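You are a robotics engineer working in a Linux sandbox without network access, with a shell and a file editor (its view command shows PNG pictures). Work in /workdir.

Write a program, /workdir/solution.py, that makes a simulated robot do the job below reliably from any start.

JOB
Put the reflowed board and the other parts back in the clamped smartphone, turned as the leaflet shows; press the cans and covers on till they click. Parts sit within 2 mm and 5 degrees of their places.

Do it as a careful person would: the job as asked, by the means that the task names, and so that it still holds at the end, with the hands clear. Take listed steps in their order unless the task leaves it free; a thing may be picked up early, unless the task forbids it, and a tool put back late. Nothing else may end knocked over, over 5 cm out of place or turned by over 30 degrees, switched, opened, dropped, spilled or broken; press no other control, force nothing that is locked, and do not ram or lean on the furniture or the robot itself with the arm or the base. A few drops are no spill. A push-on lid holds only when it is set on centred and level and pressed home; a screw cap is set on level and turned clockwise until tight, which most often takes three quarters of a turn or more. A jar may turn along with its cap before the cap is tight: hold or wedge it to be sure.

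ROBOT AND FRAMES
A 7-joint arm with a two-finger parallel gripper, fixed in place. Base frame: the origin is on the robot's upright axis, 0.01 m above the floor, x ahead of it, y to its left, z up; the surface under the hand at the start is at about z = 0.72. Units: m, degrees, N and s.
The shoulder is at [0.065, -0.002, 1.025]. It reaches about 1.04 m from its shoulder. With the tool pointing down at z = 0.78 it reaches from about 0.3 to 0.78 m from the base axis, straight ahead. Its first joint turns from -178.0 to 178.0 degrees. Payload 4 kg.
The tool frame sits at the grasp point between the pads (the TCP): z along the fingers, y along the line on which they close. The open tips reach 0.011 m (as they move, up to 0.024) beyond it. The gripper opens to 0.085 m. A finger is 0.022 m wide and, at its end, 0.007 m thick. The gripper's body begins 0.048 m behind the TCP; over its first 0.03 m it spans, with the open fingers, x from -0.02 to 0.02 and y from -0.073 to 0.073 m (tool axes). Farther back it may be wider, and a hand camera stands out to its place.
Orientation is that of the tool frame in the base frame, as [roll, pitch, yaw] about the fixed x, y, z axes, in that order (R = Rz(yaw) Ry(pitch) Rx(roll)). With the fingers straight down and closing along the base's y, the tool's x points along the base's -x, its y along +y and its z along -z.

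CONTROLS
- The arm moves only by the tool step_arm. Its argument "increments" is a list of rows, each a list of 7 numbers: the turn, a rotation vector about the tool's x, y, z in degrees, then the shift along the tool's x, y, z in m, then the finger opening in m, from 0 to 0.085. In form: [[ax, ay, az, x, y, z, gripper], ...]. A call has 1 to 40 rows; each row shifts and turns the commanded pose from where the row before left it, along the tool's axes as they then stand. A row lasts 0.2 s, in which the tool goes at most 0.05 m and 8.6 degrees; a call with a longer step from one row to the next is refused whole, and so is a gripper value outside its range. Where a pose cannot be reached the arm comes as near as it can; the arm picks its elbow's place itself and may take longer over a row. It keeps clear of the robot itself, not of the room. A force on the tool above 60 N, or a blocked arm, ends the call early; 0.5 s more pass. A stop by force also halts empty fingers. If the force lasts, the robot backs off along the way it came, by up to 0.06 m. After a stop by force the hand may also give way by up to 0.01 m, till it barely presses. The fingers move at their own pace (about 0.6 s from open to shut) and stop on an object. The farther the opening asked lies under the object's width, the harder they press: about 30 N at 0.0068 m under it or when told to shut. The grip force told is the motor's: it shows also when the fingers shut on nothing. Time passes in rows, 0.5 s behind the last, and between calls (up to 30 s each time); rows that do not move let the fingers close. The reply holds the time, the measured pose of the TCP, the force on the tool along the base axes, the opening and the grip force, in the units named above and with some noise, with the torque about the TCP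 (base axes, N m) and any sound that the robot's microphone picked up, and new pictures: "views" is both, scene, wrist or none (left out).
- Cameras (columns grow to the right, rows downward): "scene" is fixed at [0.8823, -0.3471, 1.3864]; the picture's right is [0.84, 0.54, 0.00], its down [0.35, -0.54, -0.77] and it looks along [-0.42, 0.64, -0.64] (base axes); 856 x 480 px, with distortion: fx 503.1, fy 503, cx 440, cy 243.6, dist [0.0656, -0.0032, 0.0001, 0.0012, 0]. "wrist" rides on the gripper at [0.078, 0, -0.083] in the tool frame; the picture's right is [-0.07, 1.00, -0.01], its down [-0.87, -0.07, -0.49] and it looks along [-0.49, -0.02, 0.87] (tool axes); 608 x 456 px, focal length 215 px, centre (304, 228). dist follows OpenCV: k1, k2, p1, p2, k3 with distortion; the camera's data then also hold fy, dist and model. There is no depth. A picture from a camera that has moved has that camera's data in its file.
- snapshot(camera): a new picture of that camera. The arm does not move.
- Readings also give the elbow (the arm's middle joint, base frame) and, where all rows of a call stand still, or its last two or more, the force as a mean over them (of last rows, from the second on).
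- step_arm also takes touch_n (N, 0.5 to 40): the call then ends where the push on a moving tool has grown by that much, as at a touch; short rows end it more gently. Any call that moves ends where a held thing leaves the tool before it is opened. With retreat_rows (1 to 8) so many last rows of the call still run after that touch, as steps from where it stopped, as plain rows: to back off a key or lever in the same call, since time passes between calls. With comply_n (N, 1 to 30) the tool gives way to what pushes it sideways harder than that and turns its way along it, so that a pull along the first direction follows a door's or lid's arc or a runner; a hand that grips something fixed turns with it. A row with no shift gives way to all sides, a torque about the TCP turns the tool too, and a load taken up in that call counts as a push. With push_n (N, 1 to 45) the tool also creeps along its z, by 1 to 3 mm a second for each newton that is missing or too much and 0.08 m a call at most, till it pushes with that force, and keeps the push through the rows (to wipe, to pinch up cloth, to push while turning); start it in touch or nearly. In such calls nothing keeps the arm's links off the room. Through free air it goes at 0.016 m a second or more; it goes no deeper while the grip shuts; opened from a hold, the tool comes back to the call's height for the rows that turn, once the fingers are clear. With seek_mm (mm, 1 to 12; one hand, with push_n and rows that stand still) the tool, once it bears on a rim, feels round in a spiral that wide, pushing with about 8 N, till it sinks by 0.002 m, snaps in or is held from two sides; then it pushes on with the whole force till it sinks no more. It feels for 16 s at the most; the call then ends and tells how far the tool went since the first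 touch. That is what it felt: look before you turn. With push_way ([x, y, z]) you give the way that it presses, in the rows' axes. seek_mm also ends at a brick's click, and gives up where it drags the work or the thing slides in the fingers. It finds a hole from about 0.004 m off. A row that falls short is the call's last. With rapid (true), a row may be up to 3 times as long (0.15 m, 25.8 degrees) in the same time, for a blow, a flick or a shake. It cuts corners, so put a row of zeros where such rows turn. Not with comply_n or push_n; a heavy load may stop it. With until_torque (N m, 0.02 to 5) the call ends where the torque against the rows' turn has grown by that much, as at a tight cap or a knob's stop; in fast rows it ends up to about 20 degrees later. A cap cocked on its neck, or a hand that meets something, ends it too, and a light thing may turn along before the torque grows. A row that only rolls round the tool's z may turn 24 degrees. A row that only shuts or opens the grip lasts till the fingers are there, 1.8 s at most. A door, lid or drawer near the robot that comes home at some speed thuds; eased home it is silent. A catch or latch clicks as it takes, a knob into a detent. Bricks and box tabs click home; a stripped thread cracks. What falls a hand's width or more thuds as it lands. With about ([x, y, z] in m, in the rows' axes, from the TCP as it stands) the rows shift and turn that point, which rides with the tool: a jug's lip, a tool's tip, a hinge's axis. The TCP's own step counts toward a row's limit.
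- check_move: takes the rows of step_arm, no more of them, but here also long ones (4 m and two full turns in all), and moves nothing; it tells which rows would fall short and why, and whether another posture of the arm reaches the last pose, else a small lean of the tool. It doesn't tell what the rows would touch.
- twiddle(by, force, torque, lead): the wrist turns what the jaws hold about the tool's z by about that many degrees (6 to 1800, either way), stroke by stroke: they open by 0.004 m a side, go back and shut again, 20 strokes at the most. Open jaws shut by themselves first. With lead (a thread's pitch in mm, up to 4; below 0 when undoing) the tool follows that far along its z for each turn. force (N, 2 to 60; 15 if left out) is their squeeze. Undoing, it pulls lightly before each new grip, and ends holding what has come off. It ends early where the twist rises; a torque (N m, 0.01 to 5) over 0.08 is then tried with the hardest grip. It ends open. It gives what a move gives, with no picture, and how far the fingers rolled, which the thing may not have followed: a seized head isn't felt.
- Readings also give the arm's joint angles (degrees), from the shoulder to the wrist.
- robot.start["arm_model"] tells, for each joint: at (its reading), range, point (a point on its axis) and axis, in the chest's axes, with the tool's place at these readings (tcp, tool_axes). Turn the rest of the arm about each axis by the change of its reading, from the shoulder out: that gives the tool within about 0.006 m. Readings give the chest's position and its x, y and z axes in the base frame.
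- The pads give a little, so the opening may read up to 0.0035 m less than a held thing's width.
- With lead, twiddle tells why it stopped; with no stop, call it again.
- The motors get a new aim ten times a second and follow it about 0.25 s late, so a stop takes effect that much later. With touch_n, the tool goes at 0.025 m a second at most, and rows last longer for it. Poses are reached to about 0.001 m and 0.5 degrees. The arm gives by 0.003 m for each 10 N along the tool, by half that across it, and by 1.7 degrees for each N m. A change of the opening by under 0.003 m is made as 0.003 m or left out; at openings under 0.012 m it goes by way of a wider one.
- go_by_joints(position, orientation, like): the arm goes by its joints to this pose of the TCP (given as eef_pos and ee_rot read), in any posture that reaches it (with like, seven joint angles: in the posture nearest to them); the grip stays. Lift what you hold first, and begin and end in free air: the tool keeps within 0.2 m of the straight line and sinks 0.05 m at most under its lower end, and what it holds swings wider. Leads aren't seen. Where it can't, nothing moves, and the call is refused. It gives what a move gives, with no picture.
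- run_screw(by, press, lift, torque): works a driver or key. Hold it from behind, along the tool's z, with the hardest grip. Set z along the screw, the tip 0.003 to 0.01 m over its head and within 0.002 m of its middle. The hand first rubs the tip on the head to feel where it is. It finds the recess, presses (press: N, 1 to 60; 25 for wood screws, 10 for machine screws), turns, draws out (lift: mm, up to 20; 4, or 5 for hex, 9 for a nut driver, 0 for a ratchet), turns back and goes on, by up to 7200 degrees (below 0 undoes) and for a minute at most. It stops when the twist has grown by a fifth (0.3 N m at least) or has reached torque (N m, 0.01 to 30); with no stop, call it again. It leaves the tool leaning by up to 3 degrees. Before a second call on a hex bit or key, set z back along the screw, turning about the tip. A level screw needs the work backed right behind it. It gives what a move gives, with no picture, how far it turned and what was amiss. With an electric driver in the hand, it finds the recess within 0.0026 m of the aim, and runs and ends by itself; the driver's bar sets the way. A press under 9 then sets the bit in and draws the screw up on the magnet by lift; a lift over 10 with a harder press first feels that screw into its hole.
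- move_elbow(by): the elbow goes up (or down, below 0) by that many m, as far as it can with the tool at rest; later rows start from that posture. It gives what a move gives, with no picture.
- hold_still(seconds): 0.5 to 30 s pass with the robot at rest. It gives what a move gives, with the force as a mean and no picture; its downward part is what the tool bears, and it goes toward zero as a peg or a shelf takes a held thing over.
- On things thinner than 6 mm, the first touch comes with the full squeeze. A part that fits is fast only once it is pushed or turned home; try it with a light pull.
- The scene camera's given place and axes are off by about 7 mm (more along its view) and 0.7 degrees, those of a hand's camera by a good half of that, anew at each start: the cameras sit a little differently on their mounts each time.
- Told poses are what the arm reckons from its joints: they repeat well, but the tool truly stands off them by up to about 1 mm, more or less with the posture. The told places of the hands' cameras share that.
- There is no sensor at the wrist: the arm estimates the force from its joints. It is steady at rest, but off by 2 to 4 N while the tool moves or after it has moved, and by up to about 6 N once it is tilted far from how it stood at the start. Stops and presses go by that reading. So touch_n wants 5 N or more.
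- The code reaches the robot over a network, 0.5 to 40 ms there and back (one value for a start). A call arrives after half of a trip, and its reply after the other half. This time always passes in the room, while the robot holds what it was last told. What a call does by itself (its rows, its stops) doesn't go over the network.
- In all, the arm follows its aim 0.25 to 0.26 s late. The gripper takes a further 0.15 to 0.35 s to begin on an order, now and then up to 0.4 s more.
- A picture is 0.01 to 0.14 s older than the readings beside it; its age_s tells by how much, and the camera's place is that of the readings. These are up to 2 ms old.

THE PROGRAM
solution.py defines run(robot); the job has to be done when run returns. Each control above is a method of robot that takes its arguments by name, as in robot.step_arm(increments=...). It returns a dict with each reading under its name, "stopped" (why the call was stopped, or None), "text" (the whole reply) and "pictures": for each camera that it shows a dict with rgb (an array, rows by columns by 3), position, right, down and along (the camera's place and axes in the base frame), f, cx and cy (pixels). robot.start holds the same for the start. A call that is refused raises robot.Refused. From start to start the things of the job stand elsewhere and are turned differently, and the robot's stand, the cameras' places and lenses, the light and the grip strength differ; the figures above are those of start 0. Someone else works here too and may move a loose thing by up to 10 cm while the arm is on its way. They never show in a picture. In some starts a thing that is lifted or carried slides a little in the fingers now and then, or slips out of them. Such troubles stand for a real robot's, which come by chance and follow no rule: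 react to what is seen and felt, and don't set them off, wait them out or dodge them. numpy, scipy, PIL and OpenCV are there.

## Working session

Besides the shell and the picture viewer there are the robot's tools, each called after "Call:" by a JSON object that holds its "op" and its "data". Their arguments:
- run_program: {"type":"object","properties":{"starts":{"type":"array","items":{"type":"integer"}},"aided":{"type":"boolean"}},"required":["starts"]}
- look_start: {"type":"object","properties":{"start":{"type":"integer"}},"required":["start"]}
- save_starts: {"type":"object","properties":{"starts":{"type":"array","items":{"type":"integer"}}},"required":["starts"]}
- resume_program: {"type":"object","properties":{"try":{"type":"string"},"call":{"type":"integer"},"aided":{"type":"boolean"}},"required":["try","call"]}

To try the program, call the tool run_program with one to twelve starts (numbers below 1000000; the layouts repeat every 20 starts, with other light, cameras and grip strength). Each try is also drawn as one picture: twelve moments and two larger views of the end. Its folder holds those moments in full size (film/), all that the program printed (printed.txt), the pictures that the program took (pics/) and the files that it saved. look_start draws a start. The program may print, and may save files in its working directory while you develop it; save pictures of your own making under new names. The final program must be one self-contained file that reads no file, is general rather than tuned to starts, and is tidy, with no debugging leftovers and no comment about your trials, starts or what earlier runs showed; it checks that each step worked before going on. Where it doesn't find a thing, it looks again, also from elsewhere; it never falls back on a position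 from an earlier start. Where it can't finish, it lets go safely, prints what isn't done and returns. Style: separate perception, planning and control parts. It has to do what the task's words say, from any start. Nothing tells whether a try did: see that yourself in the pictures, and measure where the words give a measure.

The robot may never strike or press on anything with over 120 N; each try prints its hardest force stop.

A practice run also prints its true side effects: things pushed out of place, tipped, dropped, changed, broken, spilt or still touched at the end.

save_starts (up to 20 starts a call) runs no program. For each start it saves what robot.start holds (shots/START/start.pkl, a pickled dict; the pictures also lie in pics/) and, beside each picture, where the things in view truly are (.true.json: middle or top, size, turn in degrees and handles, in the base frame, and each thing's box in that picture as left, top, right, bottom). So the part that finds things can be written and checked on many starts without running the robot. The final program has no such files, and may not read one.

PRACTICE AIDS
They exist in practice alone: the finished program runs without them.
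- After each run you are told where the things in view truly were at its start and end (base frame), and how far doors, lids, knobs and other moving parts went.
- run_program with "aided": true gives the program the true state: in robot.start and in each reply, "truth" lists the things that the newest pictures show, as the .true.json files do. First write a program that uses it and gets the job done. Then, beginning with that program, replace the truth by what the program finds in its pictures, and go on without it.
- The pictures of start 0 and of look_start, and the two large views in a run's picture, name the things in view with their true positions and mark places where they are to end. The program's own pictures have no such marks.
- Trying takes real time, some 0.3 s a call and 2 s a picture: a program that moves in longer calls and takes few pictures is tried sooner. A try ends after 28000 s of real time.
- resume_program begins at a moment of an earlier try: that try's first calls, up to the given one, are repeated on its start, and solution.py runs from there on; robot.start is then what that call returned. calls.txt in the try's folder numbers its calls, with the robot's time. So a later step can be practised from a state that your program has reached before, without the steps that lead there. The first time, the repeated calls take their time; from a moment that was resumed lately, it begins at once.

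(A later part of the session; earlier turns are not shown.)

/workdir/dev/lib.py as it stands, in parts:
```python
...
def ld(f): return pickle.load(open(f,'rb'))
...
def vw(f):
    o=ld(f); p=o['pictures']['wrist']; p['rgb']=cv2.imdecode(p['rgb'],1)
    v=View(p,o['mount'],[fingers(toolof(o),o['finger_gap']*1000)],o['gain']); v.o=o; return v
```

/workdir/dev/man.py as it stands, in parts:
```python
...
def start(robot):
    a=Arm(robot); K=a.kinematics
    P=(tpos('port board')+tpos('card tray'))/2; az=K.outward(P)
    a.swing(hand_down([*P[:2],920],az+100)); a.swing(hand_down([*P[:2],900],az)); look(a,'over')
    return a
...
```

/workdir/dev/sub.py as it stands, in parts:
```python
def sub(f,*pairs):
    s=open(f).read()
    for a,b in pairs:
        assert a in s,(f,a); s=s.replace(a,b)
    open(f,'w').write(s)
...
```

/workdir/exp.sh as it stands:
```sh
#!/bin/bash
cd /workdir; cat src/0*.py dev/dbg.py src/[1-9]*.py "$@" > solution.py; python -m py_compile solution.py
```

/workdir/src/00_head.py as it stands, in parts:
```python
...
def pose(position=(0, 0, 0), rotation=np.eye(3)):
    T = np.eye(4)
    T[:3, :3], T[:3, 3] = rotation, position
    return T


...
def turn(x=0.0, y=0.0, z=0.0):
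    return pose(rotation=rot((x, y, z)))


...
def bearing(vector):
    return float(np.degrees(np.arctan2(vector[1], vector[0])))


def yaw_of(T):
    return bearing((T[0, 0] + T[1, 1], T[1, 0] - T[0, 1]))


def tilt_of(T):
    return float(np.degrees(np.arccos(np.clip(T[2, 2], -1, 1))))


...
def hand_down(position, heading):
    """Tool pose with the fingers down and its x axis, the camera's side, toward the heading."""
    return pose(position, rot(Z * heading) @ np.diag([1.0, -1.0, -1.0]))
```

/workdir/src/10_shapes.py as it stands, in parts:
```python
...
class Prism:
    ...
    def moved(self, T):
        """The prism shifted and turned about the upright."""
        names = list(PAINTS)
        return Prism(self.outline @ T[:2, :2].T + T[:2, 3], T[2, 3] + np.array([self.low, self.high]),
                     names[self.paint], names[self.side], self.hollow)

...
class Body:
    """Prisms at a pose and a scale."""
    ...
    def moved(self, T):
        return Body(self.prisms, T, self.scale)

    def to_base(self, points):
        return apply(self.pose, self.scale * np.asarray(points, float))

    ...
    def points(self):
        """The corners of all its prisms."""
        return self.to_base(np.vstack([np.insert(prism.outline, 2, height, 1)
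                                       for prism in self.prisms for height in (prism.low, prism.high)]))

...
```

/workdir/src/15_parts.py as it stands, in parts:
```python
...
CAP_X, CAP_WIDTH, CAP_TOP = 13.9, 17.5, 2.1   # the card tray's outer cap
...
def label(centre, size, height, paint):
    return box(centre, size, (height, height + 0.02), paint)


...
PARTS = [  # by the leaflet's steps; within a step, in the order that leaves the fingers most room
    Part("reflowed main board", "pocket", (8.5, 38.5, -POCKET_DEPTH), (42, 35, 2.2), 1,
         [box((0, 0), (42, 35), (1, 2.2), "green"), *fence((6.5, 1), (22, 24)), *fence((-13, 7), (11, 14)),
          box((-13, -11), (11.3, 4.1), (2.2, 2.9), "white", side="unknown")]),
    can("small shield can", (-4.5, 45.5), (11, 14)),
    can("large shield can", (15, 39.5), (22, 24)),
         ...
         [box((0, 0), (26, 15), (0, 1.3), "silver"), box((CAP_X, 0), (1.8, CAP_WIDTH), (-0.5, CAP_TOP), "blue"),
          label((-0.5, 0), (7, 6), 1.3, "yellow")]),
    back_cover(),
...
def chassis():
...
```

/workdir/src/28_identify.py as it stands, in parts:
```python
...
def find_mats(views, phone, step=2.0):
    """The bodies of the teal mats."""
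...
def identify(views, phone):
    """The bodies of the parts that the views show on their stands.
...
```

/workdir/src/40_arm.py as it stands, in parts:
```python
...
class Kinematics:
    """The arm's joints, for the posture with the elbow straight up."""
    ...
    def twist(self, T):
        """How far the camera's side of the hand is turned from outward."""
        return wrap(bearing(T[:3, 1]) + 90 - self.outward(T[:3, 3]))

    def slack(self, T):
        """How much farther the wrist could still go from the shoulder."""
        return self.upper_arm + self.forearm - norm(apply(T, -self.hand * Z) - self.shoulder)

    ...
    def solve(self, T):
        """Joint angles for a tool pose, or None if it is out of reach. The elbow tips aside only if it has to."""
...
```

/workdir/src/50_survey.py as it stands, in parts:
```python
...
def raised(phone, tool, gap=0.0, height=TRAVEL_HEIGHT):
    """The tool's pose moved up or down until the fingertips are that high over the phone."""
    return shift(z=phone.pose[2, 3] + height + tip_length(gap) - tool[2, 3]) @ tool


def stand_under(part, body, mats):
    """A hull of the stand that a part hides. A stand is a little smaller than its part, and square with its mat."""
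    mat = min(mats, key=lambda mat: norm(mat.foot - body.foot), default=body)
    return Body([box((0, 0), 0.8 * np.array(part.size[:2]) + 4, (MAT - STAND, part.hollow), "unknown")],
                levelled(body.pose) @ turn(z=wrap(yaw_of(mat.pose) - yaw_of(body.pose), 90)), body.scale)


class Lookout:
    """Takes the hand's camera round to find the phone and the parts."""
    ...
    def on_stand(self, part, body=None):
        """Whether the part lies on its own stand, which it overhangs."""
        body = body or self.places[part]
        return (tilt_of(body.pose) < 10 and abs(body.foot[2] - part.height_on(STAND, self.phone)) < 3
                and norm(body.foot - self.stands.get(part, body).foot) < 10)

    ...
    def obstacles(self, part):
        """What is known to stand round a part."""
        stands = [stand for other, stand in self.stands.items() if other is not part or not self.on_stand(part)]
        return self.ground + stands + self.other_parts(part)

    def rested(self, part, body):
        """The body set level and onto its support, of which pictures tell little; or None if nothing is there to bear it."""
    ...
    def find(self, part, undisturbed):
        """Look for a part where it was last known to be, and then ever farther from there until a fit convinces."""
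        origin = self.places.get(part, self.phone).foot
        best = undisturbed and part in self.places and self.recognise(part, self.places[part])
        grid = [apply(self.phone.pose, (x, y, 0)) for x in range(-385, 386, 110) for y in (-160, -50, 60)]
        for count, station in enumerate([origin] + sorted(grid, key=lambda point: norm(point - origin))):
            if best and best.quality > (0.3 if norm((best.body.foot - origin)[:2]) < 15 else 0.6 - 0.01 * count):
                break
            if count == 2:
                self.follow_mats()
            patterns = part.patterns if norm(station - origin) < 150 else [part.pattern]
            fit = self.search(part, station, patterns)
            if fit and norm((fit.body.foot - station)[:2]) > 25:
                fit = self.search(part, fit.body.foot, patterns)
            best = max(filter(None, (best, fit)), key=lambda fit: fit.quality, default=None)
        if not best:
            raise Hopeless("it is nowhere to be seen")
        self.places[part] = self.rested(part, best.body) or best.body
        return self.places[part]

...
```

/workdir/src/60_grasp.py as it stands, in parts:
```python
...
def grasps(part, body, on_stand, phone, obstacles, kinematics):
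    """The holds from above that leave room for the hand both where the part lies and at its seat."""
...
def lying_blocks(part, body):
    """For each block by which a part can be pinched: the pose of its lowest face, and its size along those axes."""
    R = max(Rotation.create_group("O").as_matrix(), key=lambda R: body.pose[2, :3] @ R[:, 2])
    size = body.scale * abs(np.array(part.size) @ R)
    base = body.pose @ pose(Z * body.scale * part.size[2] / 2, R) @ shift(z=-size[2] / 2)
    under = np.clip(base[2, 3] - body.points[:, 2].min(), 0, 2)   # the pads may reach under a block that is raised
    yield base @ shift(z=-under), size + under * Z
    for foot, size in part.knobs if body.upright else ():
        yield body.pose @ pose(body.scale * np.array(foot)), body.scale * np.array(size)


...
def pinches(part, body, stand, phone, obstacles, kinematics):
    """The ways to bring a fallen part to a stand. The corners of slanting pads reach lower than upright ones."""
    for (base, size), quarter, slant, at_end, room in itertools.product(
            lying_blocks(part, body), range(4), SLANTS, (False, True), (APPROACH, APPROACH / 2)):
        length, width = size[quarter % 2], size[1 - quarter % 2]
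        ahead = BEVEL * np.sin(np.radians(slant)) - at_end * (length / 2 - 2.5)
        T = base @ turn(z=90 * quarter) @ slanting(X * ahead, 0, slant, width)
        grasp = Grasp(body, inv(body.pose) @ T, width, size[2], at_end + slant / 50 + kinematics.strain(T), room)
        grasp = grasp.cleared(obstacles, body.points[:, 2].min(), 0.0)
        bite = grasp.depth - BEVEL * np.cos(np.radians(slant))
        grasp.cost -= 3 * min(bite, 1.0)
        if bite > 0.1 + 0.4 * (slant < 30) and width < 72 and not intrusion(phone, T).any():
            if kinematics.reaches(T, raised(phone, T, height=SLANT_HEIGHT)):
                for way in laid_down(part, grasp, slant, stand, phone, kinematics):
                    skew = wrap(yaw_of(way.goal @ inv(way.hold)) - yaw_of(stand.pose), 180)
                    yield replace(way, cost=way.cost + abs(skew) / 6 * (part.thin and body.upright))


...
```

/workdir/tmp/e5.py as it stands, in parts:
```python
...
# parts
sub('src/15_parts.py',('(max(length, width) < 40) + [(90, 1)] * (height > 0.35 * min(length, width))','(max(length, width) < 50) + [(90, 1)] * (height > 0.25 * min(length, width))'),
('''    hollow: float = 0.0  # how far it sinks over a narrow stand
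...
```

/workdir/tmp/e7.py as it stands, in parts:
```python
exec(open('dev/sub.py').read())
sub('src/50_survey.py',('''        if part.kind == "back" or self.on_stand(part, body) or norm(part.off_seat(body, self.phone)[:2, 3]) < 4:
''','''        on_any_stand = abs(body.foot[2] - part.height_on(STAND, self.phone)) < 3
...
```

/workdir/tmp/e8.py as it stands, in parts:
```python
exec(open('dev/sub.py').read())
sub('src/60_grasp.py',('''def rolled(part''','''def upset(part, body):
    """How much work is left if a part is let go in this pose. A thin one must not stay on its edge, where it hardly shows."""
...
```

```bash
cd /workdir && python dev/st.py 033_start68 "main camera" 2>&1 | tr '|' '\n' | cut -c1-200 | head -30; grep -n "main camera" runs/033_start68/log.txt | head -3; awk '/===== main camera/{f=1} /===== selfie/{f=0} f' runs/033_start68/log.txt | cut -c1-170 | sed -n 1,50p
```

```text
68 MAIN CAMERA #85 @-88,116,-28 t180 q0.8 see173 pinch55>26(t99,d5.9) tch2.2
#87 @-156,105,-16 t90 q0.7 see88 pinch0>68(t22,d12.6) tch-0.8
#89 @-158,108,-16 t180 q0.9 see179 pinch68>15(t97,d5.9) tch-0.7
#91 @-155,104,-16 t90 q0.6 see91 pinch0>68(t22,d12.6) tch-0.6
#93 @-158,108,-16 t180 q0.9 see179 pinch68>15(t97,d5.9) tch-0.5
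#95 @-156,104,-16 t90 q0.8 see92 pinch0>68(t22,d12.6) tch-0.7
#97 @-159,108,-16 t180 q0.9 see178 pinch68>15(t97,d5.9) tch-0.6
#99 @-156,104,-16 t90 q0.6 see91 pinch0>68(t22,d12.6) tch-0.1
#101 @-158,108,-16 t180 q0.9 see179 pinch68>15(t97,d5.9) tch-0.4 tch1.7
#103 @-156,104,-16 t90 q0.6 see95 pinch0>68(t22,d12.6) tch-0.6
#105 @-158,108,-16 t180 q0.9 see178 pinch68>15(t97,d5.9) tch-0.7
17:64/19 faults ['reflowed main board', 'large shield can', 'wide camera', 'main camera', 'earpiece', 'coin motor', 'board cover', 'card tray']
166:622/78 ===== main camera 63.996
167:624/79 recognise main camera [0.79 0.9 136 0.85 0.84 0.75] [-0.5 -0.3 -0.1 -1 0.4 0]
622/78 ===== main camera 63.996
624/79 recognise main camera [0.79 0.9 136 0.85 0.84 0.75] [-0.5 -0.3 -0.1 -1 0.4 0]
624/79 grasp [0 7 23.13] 90 lean 0 depth 6.154 cost 4.697
628/81 measure 0.871 271 [-0.1 -0.4 1.3 -0.2 0.2 0] level -15.239
638/81 gripped [-0.02 -0.03 0 -0.1 0.1 0.06] 0.0593 18.5
644/81 FAULT 0.289 0 [-107.45 60.94 39.5]
645/81 TROUBLE it slipped out of the fingers
646/81 opened 3.1 0.1 [-2.8 2.6 0.1]
648/81 ===== main camera 64.497
652/83    earlier 0.672 0.96 0.154 65 0.985 [-0.5 -0.9 6 -32.3 174.5 180]
652/83    earlier 0.672 0.96 0.0541 74 0.977 [-0.5 -0.9 6 -32.3 174.5 180]
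652/83    earlier 0.672 0.96 0.118 17 0.958 [-0.5 -0.9 6 -32.3 174.5 180]
652/83 search [0.39 0.96 124 1 0.98 0.67] [-0.5 -0.9 6 -32.3 174.5 180]
656/85    earlier 0.84 0.993 0.141 64 0.985 [-0.7 -0.8 5.6 8.7 173.3 180]
656/85    earlier 0.84 0.993 0.0405 74 0.977 [-0.7 -0.8 5.6 8.7 173.3 180]
656/85    earlier 0.84 0.993 0.1 20 0.96 [-0.7 -0.8 5.6 8.7 173.3 180]
656/85 search [0.76 0.99 146 0.94 0.92 0.84] [-0.7 -0.8 5.6 8.7 173.3 180]
656/85 pinch 55. 64.971 to 26. 61.908 tilt 180. 99. depth 5.897
671/85 touched 2.174 [-0.1 1.7 1.2]
675/85 gripped [1.69 0.27 -1.56 -0.1 -0.2 0.28] 0.0593 18.6
689/85 release [-0.04 0.39 0.75] 18.3
690/85 opened 6.5 0.8 [-1.5 1 -0.3]
695/85 ===== main camera 72.003
699/87 search [0.87 0.89 79 0.92 0.91 0.74] [-2.2 -2.6 4.3 2.3 87.8 90]
699/87 pinch 0 61.993 to 68. 48.965 tilt 90. 22. depth 12.641
711/87 touched -0.809 [-1.7 1.5 -1.1]
715/87 gripped [0.38 0.46 0.41 0 -0.1 0.22] -0.241 14.8
727/87 release [-0.06 -0.13 -0.19] 17.8
728/87 opened 6.5 0.1 [-0.2 -0.5 -0.6]
734/87 ===== main camera 76.672
738/89 search [0.86 1 146 0.99 0.97 0.89] [-0.5 -0.4 6.5 -27.1 179.3 180]
738/89 pinch 68. 49.583 to 15. 47.331 tilt 180. 97. depth 5.902
750/89 touched -0.715 [-0.5 0.6 -1.3]
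754/89 gripped [-0.62 0.38 -0.16 0.08 -0.1 -0.03] -0.241 16.9
766/89 release [0.21 0.1 1.52] 16.9
767/89 opened 6.5 0 [-1.7 -0.5 0.1]
770/89 ===== main camera 80.555
774/91 search [0.86 0.72 123 0.97 0.95 0.63] [-1.8 -2.6 7.4 -0.9 91 90]
774/91 pinch 1.71e-06 47.627 to 68. 48.965 tilt 90. 22. depth 12.641
786/91 touched -0.609 [-3.7 2 1]
790/91 gripped [0.41 -0.05 0.51 0.1 0 0.05] -0.241 18.3
802/91 release [0.22 0.07 0.01] 18.7
803/91 opened 6.5 0.1 [-0.2 1.4 -0.8]
809/91 ===== main camera 84.434
813/93 search [0.85 1 146 0.99 0.97 0.89] [-0.7 -0.5 6.9 -35.6 178.6 180]
813/93 pinch 68. 49.533 to 15. 47.331 tilt 180. 97. depth 5.902
825/93 touched -0.515 [1 0.6 0.8]
829/93 gripped [-0.43 -0.51 -0.24 -0.15 -0.1 0.02] -0.241 19.
841/93 release [-0.07 -0.21 1.07] 18.7
842/93 opened 6.5 0.3 [-2.1 3.3 0.5]
```

```bash
cd /workdir && export OMP_NUM_THREADS=1; cat tmp/c.py | head -30; python tmp/c.py tmp/k1.png 30 "033_start68:86,87,90,91,94,95:main camera" 2>&1 | tail -3
```

```text
"""c.py OUT half RUN:n:part ... crops round the true place of a part (or x,y,z)"""
exec(open('/workdir/dev/lib.py').read())
ims=[]; h=float(sys.argv[2])
for a in sys.argv[3:]:
    run,ns,name=a.split(':'); run=glob.glob(f'runs/{run}*')[0]
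    for n in map(int,ns.split(',')):
        v=vw(f'{run}/{n:03d}.pkl'); t=None; k=n
        if name=='tip': P=apply(toolof(v.o),(0,0,22))
        elif name[0]=='@': P=[p for p in PARTS if name[1:] in p.name][0].seat_in(Body([],*v.o['phone']))[:3,3]
        else:
            while not t: t=[t for t in ld(f'{run}/{k:03d}.pkl').get('truth',[]) if name in t['name']]; k-=1
            P=1000*np.array(t[0]['centre'])
        c=v.project(P); s=250; k=s/(2*h*215/norm(P-v.eye))
        im=cv2.warpAffine(u8(v.image,.8),np.array([[k,0,s/2-k*c[0]],[0,k,s/2-k*c[1]]]),(s,s),flags=cv2.INTER_CUBIC); cv2.putText(im,str(n),(2,12),0,.4,(0,255,255)); ims.append(im)
cv2.imwrite(f'tmp/{sys.argv[1]}.png',mont(ims,min(5,len(ims))))
```

```bash
cd /workdir && export OMP_NUM_THREADS=1; rm -f tmp/tmp/k1*; python tmp/c.py k101 16 "033_start68:86,87,90,91,94,95,98,99,102,103:main camera" 2>&1 | tail -3
```

```text
(no output)
```

View /workdir/tmp/k101.png

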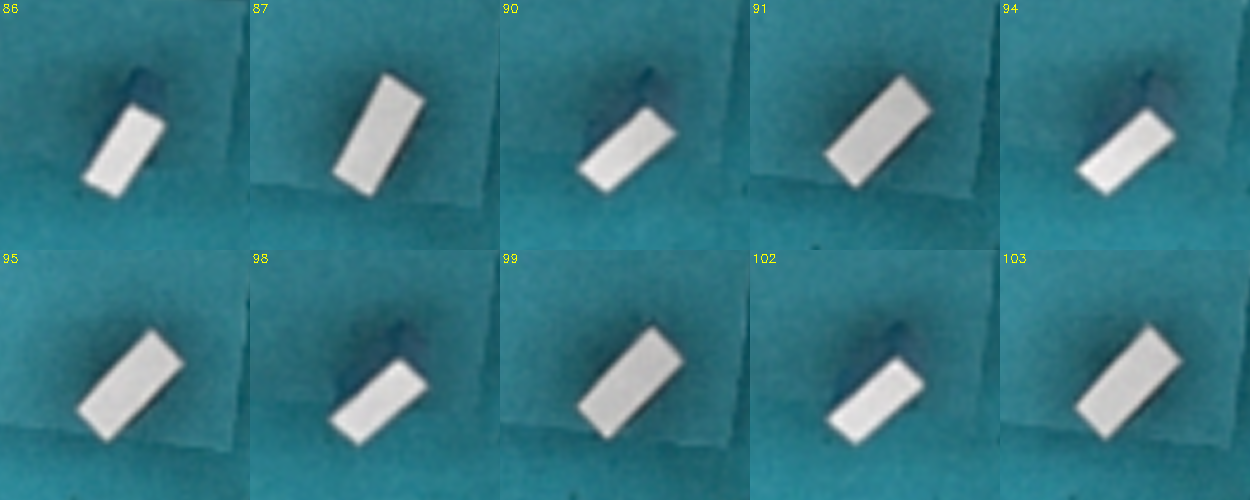

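```bash
cd /workdir && export OMP_NUM_THREADS=1; for r in 033_start69 033_start68 033_start62 030_start56 030_start62 030_start68 030_start69; do python dev/st.py $r "card tray" 2>&1 | tr '|' '\n' | cut -c1-160 | head -14; done; sed -n '/^class Body/,/^def /p' src/10_shapes.py | head -70
```

```text
69 CARD TRAY #155 @183,-136,-24 t1 q1.0 see2 pinch55>55(t0,d1.9) tch-0.8 gap-3.7 !nohold
#157 @181,-137,-24 t1 q0.9 see2 pinch55>55(t0,d1.9) tch-0.9 gap-1.6 !nohold
#159 @178,-139,-24 t1 q0.8 see3 shove-0.5,25
#161 @169,-158,-24 t1 q0.9 see2 pinch55>55(t0,d1.9) tch-0.8 gap-4.1 !nohold
#163 @166,-161,-24 t2 q0.9 see0 pinch55>55(t0,d1.9) tch-1.8 gap-2.4 !nohold
#165 @165,-165,-30 t18 q0.7 see15 pinch13>25(t0,d3.3)
#167 @164,-127,-16 t0 q0.9 see4 grasp(d7.4)
68 CARD TRAY #186 @118,-141,-25 t178 q0.6 see177 pinch55>55(t180,d2.0) tch-1.0
#188 @182,29,-17 t178 q0.7 see178 pinch68>42(t70,d2.0) tch-0.5 tch4.2
#190 @182,29,-16 t1 q0.9 see2 pinch55>55(t0,d1.8) tch-0.7
#192 @143,-149,-16 t0 q0.9 see2 grasp(d7.3)
56 CARD TRAY #498 @93,-54,-29 t1 q0.9 see1 shove1.2,25
#500 @91,-74,-29 t1 q1.0 see0 pinch68>68(t0,d1.1) tch-0.4 gap1.3 tch2.6
#502 @160,-87,-16 t0 q1.0 see4 grasp(d7.3)
class Body:
    """Prisms at a pose and a scale."""
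    prisms: list
    pose: np.ndarray
    scale: float = 1.0

    def moved(self, T):
        return Body(self.prisms, T, self.scale)

    def to_base(self, points):
        return apply(self.pose, self.scale * np.asarray(points, float))

    def points(self):
        """The corners of all its prisms."""
        return self.to_base(np.vstack([np.insert(prism.outline, 2, height, 1)
                                       for prism in self.prisms for height in (prism.low, prism.high)]))

    @property
    def foot(self):
        """The place under its middle on which it rests."""
        low, high = self.points.min(0), self.points.max(0)
        return self.pose[:3, 3] if self.upright else np.append((low + high)[:2] / 2, low[2])

    @property
    def upright(self):
        return tilt_of(self.pose) < 45

    def cast(self, origin, rays):
        """Distance to the body and its paint along unit rays."""
        origin, rays = apply(inv(self.pose), origin) / self.scale, rays @ self.pose[:3, :3]
        depth, paint = np.full(len(rays), np.inf), np.full(len(rays), UNKNOWN)
        side = paint.copy()
        for prism in self.prisms:
            enter, leave, by_top, by_floor = prism.cut(origin, rays, self.pose[2, :3])
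            if prism.hollow:
                hit = (enter < depth + 1e-3) & (depth < leave)
                depth[hit], paint[hit] = leave[hit], np.where(by_floor, prism.paint, side)[hit]
            else:
                hit = (enter > 0) & (enter < leave) & (enter < depth + 1e-3)
                depth[hit], paint[hit], side[hit] = enter[hit], np.where(by_top, prism.paint, prism.side)[hit], prism.side
        return depth * self.scale, paint


def cast(bodies, origin, rays):
```

```bash
cd /workdir && export OMP_NUM_THREADS=1; cp -r src tmp/src_033; python - <<'E'
exec(open('dev/sub.py').read())
sub('src/15_parts.py',('''          label((-0.5, 0), (7, 6), 1.3, "yellow")]),''','''          label((-0.5, 0), (7, 6), 1.3, "yellow")], knobs=(((CAP_X, 0, -0.5), (1.8, CAP_WIDTH, CAP_TOP + 0.5)),)),'''))
sub('src/60_grasp.py',('and width < 72 and not','and 2.5 < width < 72 and not'),
 ('under = np.clip(base[2, 3] - body.points[:, 2].min(), 0, 2) ','under = np.clip(base[2, 3] - body.points[:, 2].min() - 0.3, 0, 2) '))
sub('src/50_survey.py',('''        self.places[part] = self.rested(part, best.body) or best.body
''','''        body = best.body
        if abs(body.pose[2, 2]) < 0.5 and body.pose[:3, 2] @ self.places.get(part, body).pose[:3, 2] < -0.5:
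            middle = body.to_base(Z * part.size[2] / 2)   # on its side it looks alike both ways, so it faces as it was laid
            body = body.moved(pose(middle) @ turn(z=180) @ pose(-middle) @ body.pose)
        self.places[part] = self.rested(part, body) or body
'''))
E
cat dev/fault1.py; cat tmp/g1.py | head -30
```

```text
# fault injection: let parts fall on their way
_rng = np.random.default_rng(5); _done = set(); _pick = []
def fault(job, part, grasp, target):
    global _rng
    if not _pick:
        _rng = np.random.default_rng(int(abs(job.phone.pose[0, 3] * 100))); _pick.extend(_rng.permutation(17)[:FAULTS])
        log('faults', [PARTS[i].name for i in sorted(_pick)])
    if part in _done or PARTS.index(part) not in _pick: return
    _done.add(part); arm = job.arm
    end = raised(job.phone, target @ grasp.hold, grasp.width); u = max(0, _rng.uniform(-.3, 1))
    J = arm.joints + u * (arm.kinematics.solve(end) - arm.joints); T = arm.kinematics.forward(J)[0]; T[2, 3] = max(end[2, 3], T[2, 3])
    arm.swing(T); w = arm.opening; tilt = _rng.choice([0, 0, 30]) * (part.pattern.radius < 25)
    if tilt: arm.line(shift(z=8) @ T @ turn(y=tilt))
    arm.grip(w + 7); arm.grip(w); arm.line(T); arm.lost_at = arm.tool
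    log('FAULT', u, tilt, apply(inv(job.phone.pose), arm.tool[:3, 3]))
FAULTS = 8
def hides(cover, part): return cover.kind == 'back'
exec(open('/workdir/dev/lib.py').read())
run=sys.argv[1]; views=[vw(f) for f in sorted(glob.glob(f'runs/{run}/[0-9]*.pkl'))[8:16]]; PT,S=views[0].o['phone']
K=Kinematics(ld(f"shots/{int(run.split('start')[1])%20}/start.pkl")); L=Lookout(None); L.phone=Body(chassis(),PT,S); L.places=identify(views,L.phone); L.mats=find_mats(views,L.phone)
L.stands={p:stand_under(p,b,L.mats) for p,b in L.places.items() if p.kind!='back'}
rng=np.random.default_rng(1)
for p in PARTS:
    t0=time.time(); b=L.rested(p,L.places[p]); g=choose(grasps(p,b,L.on_stand(p),L.phone,L.obstacles(p),K),L.phone,K,[])
    print(p.name[:9],*((g.hold[:2,3].round(),round(bearing(g.hold[:3,0])),'lean',round(180-tilt_of(g.hold)),round(g.depth,1),'drop',round(release_height(p,p.seat_in(L.phone)@g.hold,g.width,L.phone),1)) if g else ['none']),f'{time.time()-t0:.1f}s',end=' | ')
    sb=b.moved(p.seat_in(L.phone)); T=pressing_pose(sb,L.phone,L.obstacles(p),K,0); print((inv(sb.pose)@T)[:2,3].round(),round(overlap(fingertips(T,0),[L.phone]),1),end=' | ')
    for pat,fs in itertools.product(p.patterns,(0,1)) if p.kind!='back' and sys.argv[2:] else []:
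        c=b.foot+unit(PT[:3,3]-b.foot)*(1.6*p.pattern.radius+3); c[2]=from_above(L.obstacles(p)[:5],c[None])[0][0]; c=np.append(L.free_stand(p).foot[:2],L.free_stand(p).points[:,2].max()) if fs else c; L.places[p]=f=b.moved(pose(c,rot(Z*rng.uniform(0,360)))@pat.lie); O=L.obstacles(p)
        g=choose(grasps(p,f,False,L.phone,O,K),L.phone,K,[])
        if g: print(f'direct{g.depth:.1f}',end='; '); continue
        st=L.stands[p] if p.thin and f.upright else L.free_stand(p)
        g=choose(pinches(p,f,st,L.phone,O,K),L.phone,K,[],60,[o for o in O if o is not st])
        if g: print(f'{180-tilt_of(g.tool):.0f}>{180-tilt_of(g.goal):.0f} t{tilt_of(f.pose):.0f}>{tilt_of(g.goal@inv(g.hold)):.0f}',end='; ')
        else: s=min(slides(p,f,L.phone,O,K),key=lambda s:s[0]); print('drag' if s[2] is None else 'push',round(s[0],1),end='; ')
    print(round(time.time()-t0,1))
    L.places[p]=sb; L.note_fitted(p)
```

```bash
cd /workdir && ./exp.sh
```

```text
(no output)
```

Call:
{"op": "run_program", "data": {"starts": [83,90,72,74,77,78], "aided": true}}

```text
start 83: the program ran to its end; ended at 1048 s after 852 calls; force stops 0; side effects: none; picture: runs/034_start83/film.png
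truly, at the start (base frame, m): reflowed main board middle [0.437, 0.51, 0.745], turned 101.0 degrees; main camera middle [0.408, 0.451, 0.746], turned 118.0 degrees; wide camera middle [0.294, 0.483, 0.746], turned 166.0 degrees; earpiece middle [0.251, 0.519, 0.745], turned -46.0 degrees; audio jack middle [0.33, 0.447, 0.745], turned -139.0 degrees; loudspeaker middle [0.371, 0.413, 0.745], turned 154.0 degrees; port board middle [0.311, 0.367, 0.745], turned 149.0 degrees; phone battery middle [0.665, 0.319, 0.745], turned -12.0 degrees; card tray middle [0.568, 0.156, 0.744], turned 158.0 degrees; large shield can middle [0.393, 0.553, 0.743], turned 141.0 degrees; small shield can middle [0.346, 0.599, 0.743], turned 36.0 degrees; board cover middle [0.614, 0.226, 0.742], turned 172.0 degrees; lower cover middle [0.247, 0.432, 0.742], turned -44.0 degrees; back cover middle [0.609, 0.052, 0.736], turned 52.0 degrees; blue parts board middle [0.324, 0.481, 0.736], turned -44.0 degrees
truly, at the end (base frame, m): back cover middle [0.512, 0.362, 0.762], turned -40.0 degrees; blue parts board middle [0.324, 0.482, 0.736], turned -44.0 degrees; blue parts board middle [0.673, 0.215, 0.736], turned -30.0 degrees; leaflet middle [0.654, 0.614, 0.859], turned -41.0 degrees

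start 90: the program ran to its end; ended at 1025 s after 848 calls; force stops 0; side effects: none; picture: runs/034_start90/film.png
truly, at the start (base frame, m): reflowed main board middle [0.682, 0.223, 0.75], turned 53.0 degrees; main camera middle [0.611, 0.219, 0.751], turned -95.0 degrees; wide camera middle [0.623, 0.273, 0.751], turned -95.0 degrees; macro camera middle [0.634, 0.324, 0.751], turned -110.0 degrees; earpiece middle [0.588, 0.392, 0.75], turned 90.0 degrees; coin motor middle [0.577, 0.337, 0.75], turned -102.0 degrees; audio jack middle [0.566, 0.285, 0.75], turned -16.0 degrees; loudspeaker middle [0.559, 0.238, 0.75], turned -108.0 degrees; port board middle [0.488, 0.253, 0.75], turned -93.0 degrees; phone battery middle [0.702, -0.108, 0.75], turned -98.0 degrees; card tray middle [0.516, -0.085, 0.749], turned -94.0 degrees; large shield can middle [0.69, 0.285, 0.747], turned 83.0 degrees; small shield can middle [0.704, 0.348, 0.747], turned -13.0 degrees; board cover middle [0.599, -0.101, 0.747], turned 97.0 degrees; lower cover middle [0.509, 0.349, 0.747], turned 84.0 degrees; back cover middle [0.628, -0.313, 0.741], turned 102.0 degrees
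truly, at the end (base frame, m): card tray middle [0.646, 0.055, 0.761], turned -90.0 degrees; back cover middle [0.608, 0.078, 0.767], turned -90.0 degrees; blue parts board middle [0.593, 0.308, 0.741], turned -102.0 degrees; blue parts board middle [0.616, -0.158, 0.741], turned -94.0 degrees; leaflet middle [0.884, 0.04, 0.87], turned -91.0 degrees

start 72: the program ran to its end; ended at 1086 s after 917 calls; force stops 0; side effects: none; picture: runs/034_start72/film.png
truly, at the start (base frame, m): reflowed main board middle [0.512, 0.525, 0.755], turned -63.0 degrees; main camera middle [0.492, 0.464, 0.756], turned -34.0 degrees; wide camera middle [0.449, 0.496, 0.756], turned -29.0 degrees; earpiece middle [0.328, 0.512, 0.755], turned -28.0 degrees; audio jack middle [0.418, 0.445, 0.755], turned -128.0 degrees; loudspeaker middle [0.457, 0.414, 0.755], turned -60.0 degrees; port board middle [0.408, 0.362, 0.755], turned -40.0 degrees; phone battery middle [0.671, 0.253, 0.756], turned 137.0 degrees; card tray middle [0.542, 0.112, 0.754], turned 136.0 degrees; large shield can middle [0.465, 0.564, 0.753], turned 148.0 degrees; small shield can middle [0.412, 0.603, 0.753], turned 42.0 degrees; board cover middle [0.609, 0.173, 0.752], turned -49.0 degrees; lower cover middle [0.331, 0.421, 0.752], turned 144.0 degrees; back cover middle [0.636, 0.02, 0.749], turned 82.0 degrees; blue parts board middle [0.405, 0.482, 0.746], turned -36.0 degrees
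truly, at the end (base frame, m): back cover middle [0.549, 0.331, 0.773], turned -50.0 degrees; blue parts board middle [0.662, 0.151, 0.746], turned -40.0 degrees; blue parts board middle [0.405, 0.481, 0.746], turned -36.0 degrees; leaflet middle [0.757, 0.508, 0.877], turned -53.0 degrees

start 74: the program ran to its end; ended at 1055 s after 861 calls; force stops 0; side effects: none; picture: runs/034_start74/film.png
truly, at the start (base frame, m): reflowed main board middle [0.668, 0.004, 0.752], turned -146.0 degrees; main camera middle [0.571, 0.04, 0.753], turned -127.0 degrees; loudspeaker middle [0.616, 0.015, 0.752], turned 76.0 degrees; port board middle [0.521, 0.076, 0.752], turned -136.0 degrees; phone battery middle [0.691, -0.361, 0.752], turned 86.0 degrees; card tray middle [0.522, -0.354, 0.751], turned -74.0 degrees; large shield can middle [0.698, 0.053, 0.75], turned -107.0 degrees; small shield can middle [0.725, 0.104, 0.75], turned -26.0 degrees; board cover middle [0.602, -0.362, 0.749], turned 99.0 degrees; lower cover middle [0.556, 0.143, 0.749], turned -120.0 degrees; back cover middle [0.477, -0.424, 0.745], turned -114.0 degrees; blue parts board middle [0.62, 0.093, 0.744], turned -117.0 degrees
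truly, at the end (base frame, m): card tray middle [0.649, -0.167, 0.761], turned -97.0 degrees; back cover middle [0.618, -0.144, 0.767], turned -97.0 degrees; blue parts board middle [0.617, 0.092, 0.744], turned -118.0 degrees; blue parts board middle [0.615, -0.413, 0.744], turned -93.0 degrees; leaflet middle [0.905, -0.074, 0.863], turned -99.0 degrees

start 77: the program ran to its end; ended at 1951 s after 1401 calls; force stops 0; side effects: none; picture: runs/034_start77/film.png
truly, at the start (base frame, m): reflowed main board middle [0.443, 0.562, 0.749], turned -18.0 degrees; main camera middle [0.426, 0.494, 0.75], turned -35.0 degrees; wide camera middle [0.332, 0.54, 0.75], turned -2.0 degrees; earpiece middle [0.265, 0.505, 0.749], turned -14.0 degrees; audio jack middle [0.36, 0.466, 0.749], turned 64.0 degrees; loudspeaker middle [0.404, 0.446, 0.749], turned -23.0 degrees; port board middle [0.371, 0.387, 0.749], turned -12.0 degrees; phone battery middle [0.694, 0.327, 0.749], turned 159.0 degrees; card tray middle [0.575, 0.182, 0.748], turned -51.0 degrees; large shield can middle [0.381, 0.585, 0.747], turned 161.0 degrees; small shield can middle [0.322, 0.609, 0.747], turned -116.0 degrees; board cover middle [0.631, 0.247, 0.746], turned -37.0 degrees; lower cover middle [0.286, 0.422, 0.746], turned 169.0 degrees; back cover middle [0.604, 0.097, 0.742], turned -125.0 degrees; blue parts board middle [0.344, 0.495, 0.74], turned -22.0 degrees
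truly, at the end (base frame, m): audio jack middle [0.458, 0.344, 0.764], turned -41.0 degrees; loudspeaker middle [0.495, 0.312, 0.764], turned -42.0 degrees; phone battery middle [0.508, 0.36, 0.764], turned -42.0 degrees; card tray middle [0.576, 0.182, 0.748], turned -40.0 degrees; board cover middle [0.551, 0.394, 0.765], turned -42.0 degrees; lower cover middle [0.475, 0.33, 0.765], turned 138.0 degrees; back cover middle [0.603, 0.095, 0.742], turned -124.0 degrees; blue parts board middle [0.684, 0.223, 0.74], turned -39.0 degrees; blue parts board middle [0.341, 0.495, 0.74], turned -23.0 degrees; leaflet middle [0.7, 0.582, 0.859], turned -45.0 degrees
Not done: the card tray is not fitted, because the fingers cannot get at it.
Not done: the back cover is not fitted, because the card tray is missing under it.

start 78: the program ran to its end; ended at 1043 s after 847 calls; force stops 0; side effects: none; picture: runs/034_start78/film.png
truly, at the start (base frame, m): reflowed main board middle [0.485, 0.5, 0.748], turned 148.0 degrees; main camera middle [0.413, 0.486, 0.75], turned -13.0 degrees; wide camera middle [0.448, 0.448, 0.749], turned 127.0 degrees; earpiece middle [0.303, 0.517, 0.748], turned -16.0 degrees; audio jack middle [0.372, 0.447, 0.749], turned 53.0 degrees; loudspeaker middle [0.413, 0.406, 0.749], turned 146.0 degrees; port board middle [0.36, 0.368, 0.748], turned 143.0 degrees; phone battery middle [0.69, 0.333, 0.749], turned -51.0 degrees; card tray middle [0.561, 0.197, 0.747], turned -64.0 degrees; large shield can middle [0.437, 0.546, 0.746], turned 140.0 degrees; small shield can middle [0.392, 0.591, 0.746], turned -138.0 degrees; board cover middle [0.619, 0.258, 0.746], turned -43.0 degrees; lower cover middle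 [0.293, 0.429, 0.746], turned 148.0 degrees; back cover middle [0.685, 0.074, 0.74], turned 79.0 degrees; blue parts board middle [0.368, 0.477, 0.74], turned -45.0 degrees
truly, at the end (base frame, m): card tray middle [0.56, 0.382, 0.759], turned -38.0 degrees; back cover middle [0.52, 0.366, 0.765], turned -38.0 degrees; blue parts board middle [0.368, 0.477, 0.74], turned -45.0 degrees; blue parts board middle [0.678, 0.231, 0.74], turned -44.0 degrees; leaflet middle [0.644, 0.635, 0.859], turned -39.0 degrees
```

```bash
cd /workdir; for s in 83 90 72 74 77 78; do python dev/lg.py 034_start$s 2>&1 | cut -c1-220 | head -12; done;  awk '/===== card tray/{f=1} f' runs/034_start77/log.txt | cut -c1-170 | sed -n 1,40p
```

```text
## 034_start83 17 attempts
332/56  selfie camera: 334/57 rec [0.25 0.97 32 0.51 0.5 0.4] [-0.8 -0.3 -0.3 0.5 0 0]
464/74  audio jack: grasp [0 0 23.27] 90 lean 2.41e-06 depth 5.316 cost 3.929
553/86  loudspeaker: 569/89 gripped [-0.08 0.44 -1.46 -0.3 0.1 0.18] -0.0447 17.5
598/92  phone battery: 618/96 held 0.827 127 [-0.96 -0.35 0.96] [-0.04 0.64 0.09]
693/106  board cover: grasp [-0 0 18.32] 0 lean 2.96e-06 depth 7.158 cost 8.163
743/114  card tray: feed 0 0.7 True [26.99 0.26 0.97 0.34 -0.68 -0.03] [6.84 0.24 -1.2]; 795/118 pushed -0.597 [19.18 1.69 -0.9]
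## 034_start90 17 attempts
49/16  reflowed main board: 65/19 gripped [-0.46 -1.38 -0.93 0.5 0.1 0.12] 0.00874 18.2
94/22  small shield can: grasp [-2.24 0 19] 180 lean 3. depth 7.086 cost 10.696
145/30  large shield can: grasp [0 -0 17.73] 180 lean 1.71e-06 depth 7.763 cost 7.465
199/38  wide camera: grasp [0 -0 23.17] 180 lean 1.21e-06 depth 5.956 cost 4.157
332/56  selfie camera: 366/62 inspect 0.467 30 0.777 [0.84 0.59 -0.01 -0 0 5.1] true [-0.5 -0.1 0.5 -1.7 0]
508/80  coin motor: 527/84 held 0.804 46 [0.05 -0.2 2.87] [-0.04 0.14 -0]
595/92  phone battery: grasp [0 0 17.9] 90 lean 2.09e-06 depth 5.745 cost 4.687
639/98  lower cover: grasp [0 0 19.89] 180 lean 1.71e-06 depth 7.164 cost 7.761
742/114  card tray: 788/118 pushed -0.887 [14.7 -0.59 0.2]
791/118  back cover: 808/121 touched -0.463 [-1.1 0.6 -0.5]
## 034_start72 18 attempts
47/16  reflowed main board: grasp [0 16.26 17.78] 90 lean 1.21e-06 depth 6.164 cost 8.059
333/56  selfie camera: 335/57 rec [0.35 0.78 36 0.59 0.58 0.38] [0.6 0.7 0.4 0.2 0 0]; grasp [-0 3.5 23.26] 90 lean 1.21e-06 depth 4.546 cost 4.419
377/62  earpiece: grasp [-0 0 23.1] 90 lean 1.21e-06 depth 4.976 cost 4.144; 411/68 inspect 0.875 176 0.834 [1.76 0.36 1.26 0.53 -6.64 0.51] true [1.7 -0.3 -0.6 2 10]; 419/68 drag -0.395 [-0.35 -1.75 0 0 0 0.51]
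488/76  audio jack: grasp [0 0 23.26] 90 lean 1.21e-06 depth 5.405 cost 3.877
622/94  phone battery: 641/97 ! stopped: the held thing left the tool; the commanded pose is now the measured one; 642/97 TROUBLE it slipped out of the fingers
645/97  phone battery: 649/99 earlier 0.916 0.904 0.0604 149 0.275 [0.1 0.1 1.5 0 2.7 2]; 649/99 earlier 0.916 0.904 0.175 103 0.24 [0.1 0.1 1.5 0 2.7 2]; 649/99 earlier 0.916 0.904 0.107 121 0.303 [0.1 0.1 1.5 0 2.7 2];
694/104  lower cover: 728/110 inspect 0.985 135 0.943 [0.34 1.2 2.18 1.44 0.03 -0.13] true [-0.3 -0.2 1.4 -0 0]; 736/110 drag -1.223 [-1.2 -0.34 0 0 0 -0.13]
811/122  card tray: 857/126 pushed -1.167 [17.63 0.46 -1.62]
860/126  back cover: 879/129 gripped [-0.59 3.27 0.84 -0.45 -0.19 0.07] -0.117 18.7; 883/130 held 0.896 269 [0.8 0.05 2.45] [-0.19 -0.03 0.11]
## 034_start74 17 attempts
48/16  reflowed main board: grasp [0 15.77 18.64] 90 lean 2.7e-06 depth 5.853 cost 7.736
414/68  port board: grasp [-0 13.99 20.13] 90 lean 2.41e-06 depth 4.92 cost 7.341; 448/74 inspect 0.793 270 0.846 [0.52 1.73 0.89 4.29 -2.75 -2.17] true [0.1 1.3 -0.2 -4 8]; 456/74 drag -0.305 [-1.73 -0.54 0 0 0 -2.17]
480/76  audio jack: grasp [0 0 23.12] 180 lean 2.7e-06 depth 4.827 cost 3.841
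526/82  coin motor: grasp [-0 -0 23.24] 0 lean 1.21e-06 depth 4.36 cost 3.551
659/100  lower cover: grasp [0 -0 19.99] -180 lean 1.21e-06 depth 6.8 cost 7.451
761/116  card tray: 805/120 pushed -0.725 [16.41 0.98 -0.21]
808/120  back cover: grasp [0 -22.5 18.83] 90 lean 1.48e-06 depth 5.567 cost 2.64; 825/123 gripped [0.01 2.9 1.33 -0.41 -0.02 -0.15] -0.4 17.; 829/124 held 0.912 284 [0.24 -0.03 2.74] [0.29 -0.46 0.53]
## 034_start77 31 attempts
47/16  reflowed main board: grasp [0 16.09 18.07] 90 lean 1.21e-06 depth 6.058 cost 7.916
287/50  main camera: grasp [0 7 23.12] 90 lean 1.21e-06 depth 6.439 cost 4.825
332/56  selfie camera: 366/62 inspect 0.424 33 0.827 [0.43 1.19 -0.04 -0.01 0 -3.7] true [-0.3 0.1 -0.6 -0.1 0]; 374/62 drag -0.226 [-0.42 1.21 0 0 0 -3.7]
441/70  port board: 476/76 inspect 0.276 134 0.466 [0.42 0.27 -0.28 0.36 -0.99 0.85] true [16.8 -65.2 -27.5 -80.1 180]; 476/76 TROUBLE it is not to be seen on its seat
476/76  port board: 480/78 earlier 0.576 1. 0 11 0.136 [0.2 -0.1 3.6 5.8 178 180]; 480/78 earlier 0.576 1. 0.0455 44 0.18 [0.2 -0.1 3.6 5.8 178 180]; 480/78 earlier 0.576 1. 0.0588 102 0.131 [0.2 -0.1 3.6 5.8 178 180]; 4
514/80  port board: 518/82 search [0.48 0.89 133 0.7 0.67 0.6] [-0.4 -0.1 5.2 -164.5 179 180]; 518/82 pinch 68. 16.483 to 42. 100.517 tilt 180. 70. depth 3.231; 531/82 touched 0.565 [1.1 0 3.3]; 549/82 touched 7.093 [-2.
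558/82  port board: 562/84 search [0.57 0.56 362 0.82 0.75 0.52] [-0.3 -0.7 -0.1 3.4 2.8 0]; 562/84 pinch 40. -64.132 to 40. -74.478 tilt 1.91e-06 3.91e-06 depth 2.565; 573/84 touched -0.459 [-1.5 0.9 2.2]; 577/84 grippe
599/84  port board: 603/86 search [0.62 0.6 383 0.82 0.75 0.57] [-0.1 -0.3 -0.4 -0.6 6 0]
824/115  lower cover: grasp [0 0 18.99] 90 lean 2.7e-06 depth 7.078 cost 7.686
874/123  board cover: grasp [0 0 18.47] 0 lean 1.21e-06 depth 7.078 cost 8.085
925/131  card tray: 927/132 pinch 55. -70.437 to 55. -58.8 tilt 0 0 depth 2.668; 941/132 gripped [-2.51 -0.11 1.54 -0.03 -0.1 0.09] 0.542 18.8
## 034_start78 17 attempts
46/16  reflowed main board: 52/19 measure 0.79 903 [0.4 0 1.6 -0.6 0.4 0] level -14.613
142/30  large shield can: grasp [-0 0 17.62] 0 lean 1.71e-06 depth 7.859 cost 7.097
243/44  macro camera: 249/47 measure 0.851 174 [1.4 -0.5 1.7 -0.4 0.1 0] level -14.467
420/68  port board: grasp [0 -14.15 20.04] -90 lean 1.21e-06 depth 5.039 cost 8.113
598/92  phone battery: grasp [0 0 18.17] 90 lean 1.21e-06 depth 5.648 cost 4.623
744/114  card tray: grasp [20.86 0 18.82] 0 lean 1.21e-06 depth 7.343 cost 14.308; 789/118 pushed -0.452 [15.55 3.2 -0.72]
792/118  back cover: grasp [0.04 45.02 17.83] 90 lean 1.71e-06 depth 5.533 cost 5.737; 809/121 gripped [-0.49 2.11 1.54 -0.37 -0.08 -0.35] 0.329 17.6
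925/131 ===== card tray 64.11
927/132 recognise card tray [0.76 0.96 130 0.92 0.89 0.8] [-0.2 1.2 1.5 -0.1 0.6 0]
927/132 pinch 55. -70.437 to 55. -58.8 tilt 0 0 depth 2.668
941/132 gripped [-2.51 -0.11 1.54 -0.03 -0.1 0.09] 0.542 18.8
957/132 release [0.02 0.1 0.34] 18.9
958/132 opened 6.2 0 [0.9 1.3 0.7]
964/132 ===== card tray 65.52
968/134 search [0.76 0.95 285 0.91 0.89 0.98] [-0.4 1 0.5 -0.3 4.3 0]
968/134 pinch 55. -56.645 to 55. -58.8 tilt 0 0 depth 2.668
982/134 gripped [-2.93 -0.15 1.72 -0.11 0 0.21] 0.542 19.5
997/134 release [0.01 -0.01 -0.12] 19.8
998/134 opened 5.9 0.1 [0.8 0.5 0.3]
1004/134 ===== card tray 69.666
1008/136 search [0.76 0.94 287 0.9 0.88 0.97] [-0.8 0.2 0.5 0.3 4.1 0]
1008/136 pinch 55. -58.034 to 55. -58.8 tilt 0 0 depth 2.668
1022/136 gripped [-2.86 -0.26 1.65 0.04 -0.2 0.04] 0.542 19.
1037/136 release [-0.12 0.12 0.27] 19.3
1038/136 opened 5.9 0 [-0.3 1.2 0.2]
1044/136 ===== card tray 73.945
1048/138 search [0.77 0.92 265 0.92 0.9 0.96] [-0.7 1.1 0.4 -0.2 4 0]
1048/138 pinch 55. -58.454 to 55. -58.8 tilt 0 0 depth 2.668
1062/138 gripped [-2.64 -0.03 2.19 0.08 -0.2 0.09] 0.542 19.3
1077/138 release [0.5 0.03 0.11] 19.4
1078/138 opened 5.9 0.1 [0.5 1 0.4]
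1084/138 ===== card tray 78.021
1088/140 search [0.78 0.95 275 0.91 0.89 1] [-0.7 0.7 -0.3 -0.5 5.7 0]
1088/140 pinch 34.691 31.349 to 40. 31.501 tilt 5.7 0 depth 2.713
1100/140 gripped [-1.92 -0.35 3.05 -0.18 -0.02 0.01] 2.22 20.7
1114/140 release [0.09 0.42 0.44] 20.6
1115/140 opened 5.9 0.1 [0.1 0 1.3]
1119/140 ===== card tray 82.175
1123/142 search [0.77 0.91 306 0.92 0.89 0.96] [-0.6 0.8 1 -0.2 3.5 0]
1123/142 pinch 55. -58.639 to 55. -58.8 tilt 0 0 depth 2.668
1137/142 gripped [-2.53 0.12 1.98 0.2 -0.1 0.07] 0.542 19.1
1152/142 release [0.12 0.35 -0] 18.8
1153/142 opened 5.9 0 [0.2 1.4 1]
1159/142 ===== card tray 86.588
1163/144 search [0.79 0.94 265 0.94 0.91 0.99] [-0.8 0.5 0.3 -0.5 3.8 0]
1163/144 pinch 55. -57.795 to 55. -58.8 tilt 0 0 depth 2.668
1177/144 gripped [-2.3 -0.14 1.93 -0.14 -0.3 0.03] 0.542 18.9
```

```bash
cd /workdir && export OMP_NUM_THREADS=1; cat > tmp/g2.py <<'E'
exec(open('/workdir/dev/lib.py').read())
run=sys.argv[1]; views=[vw(f) for f in sorted(glob.glob(f'runs/{run}/[0-9]*.pkl'))[8:16]]; PT,S=views[0].o['phone']
K=Kinematics(ld(f"shots/{int(run.split('start')[1])%20}/start.pkl")); L=Lookout(None); L.phone=Body(chassis(),PT,S); L.places=identify(views,L.phone); L.mats=find_mats(views,L.phone)
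L.stands={p:stand_under(p,b,L.mats) for p,b in L.places.items() if p.kind!='back'}
print(PT[:3,3],yaw_of(PT),S,K.shoulder,K.upper_arm+K.forearm,K.hand)
p=PARTS[-2]; b=L.rested(p,L.places[p])
print([K.slack(raised(L.phone,hand_down(x.foot,0))) for x in (b,L.phone)])
for g in sorted(grasps(p,b,L.on_stand(p),L.phone,L.obstacles(p),K),key=lambda g:g.cost):
    print(round(g.cost,1),round(bearing(g.hold[:3,0])),round(180-tilt_of(g.hold)),[(round(K.slack(T)),K.solve(T) is not None) for T in (raised(L.phone,g.goal),raised(L.phone,g.tool),g.goal,g.tool)],round(K.twist(g.goal)),round(K.twist(g.tool)))
E
python tmp/g2.py 034_start77 2>&1 | head -30
```

```text
[518.09 370.8  763.54] -41.9207852344215 1.026143997025168 [  59.9    0.  1024.9] 735.2815493184798 309.5005492725337
[181.56137984744805, 139.47638159882888]
```

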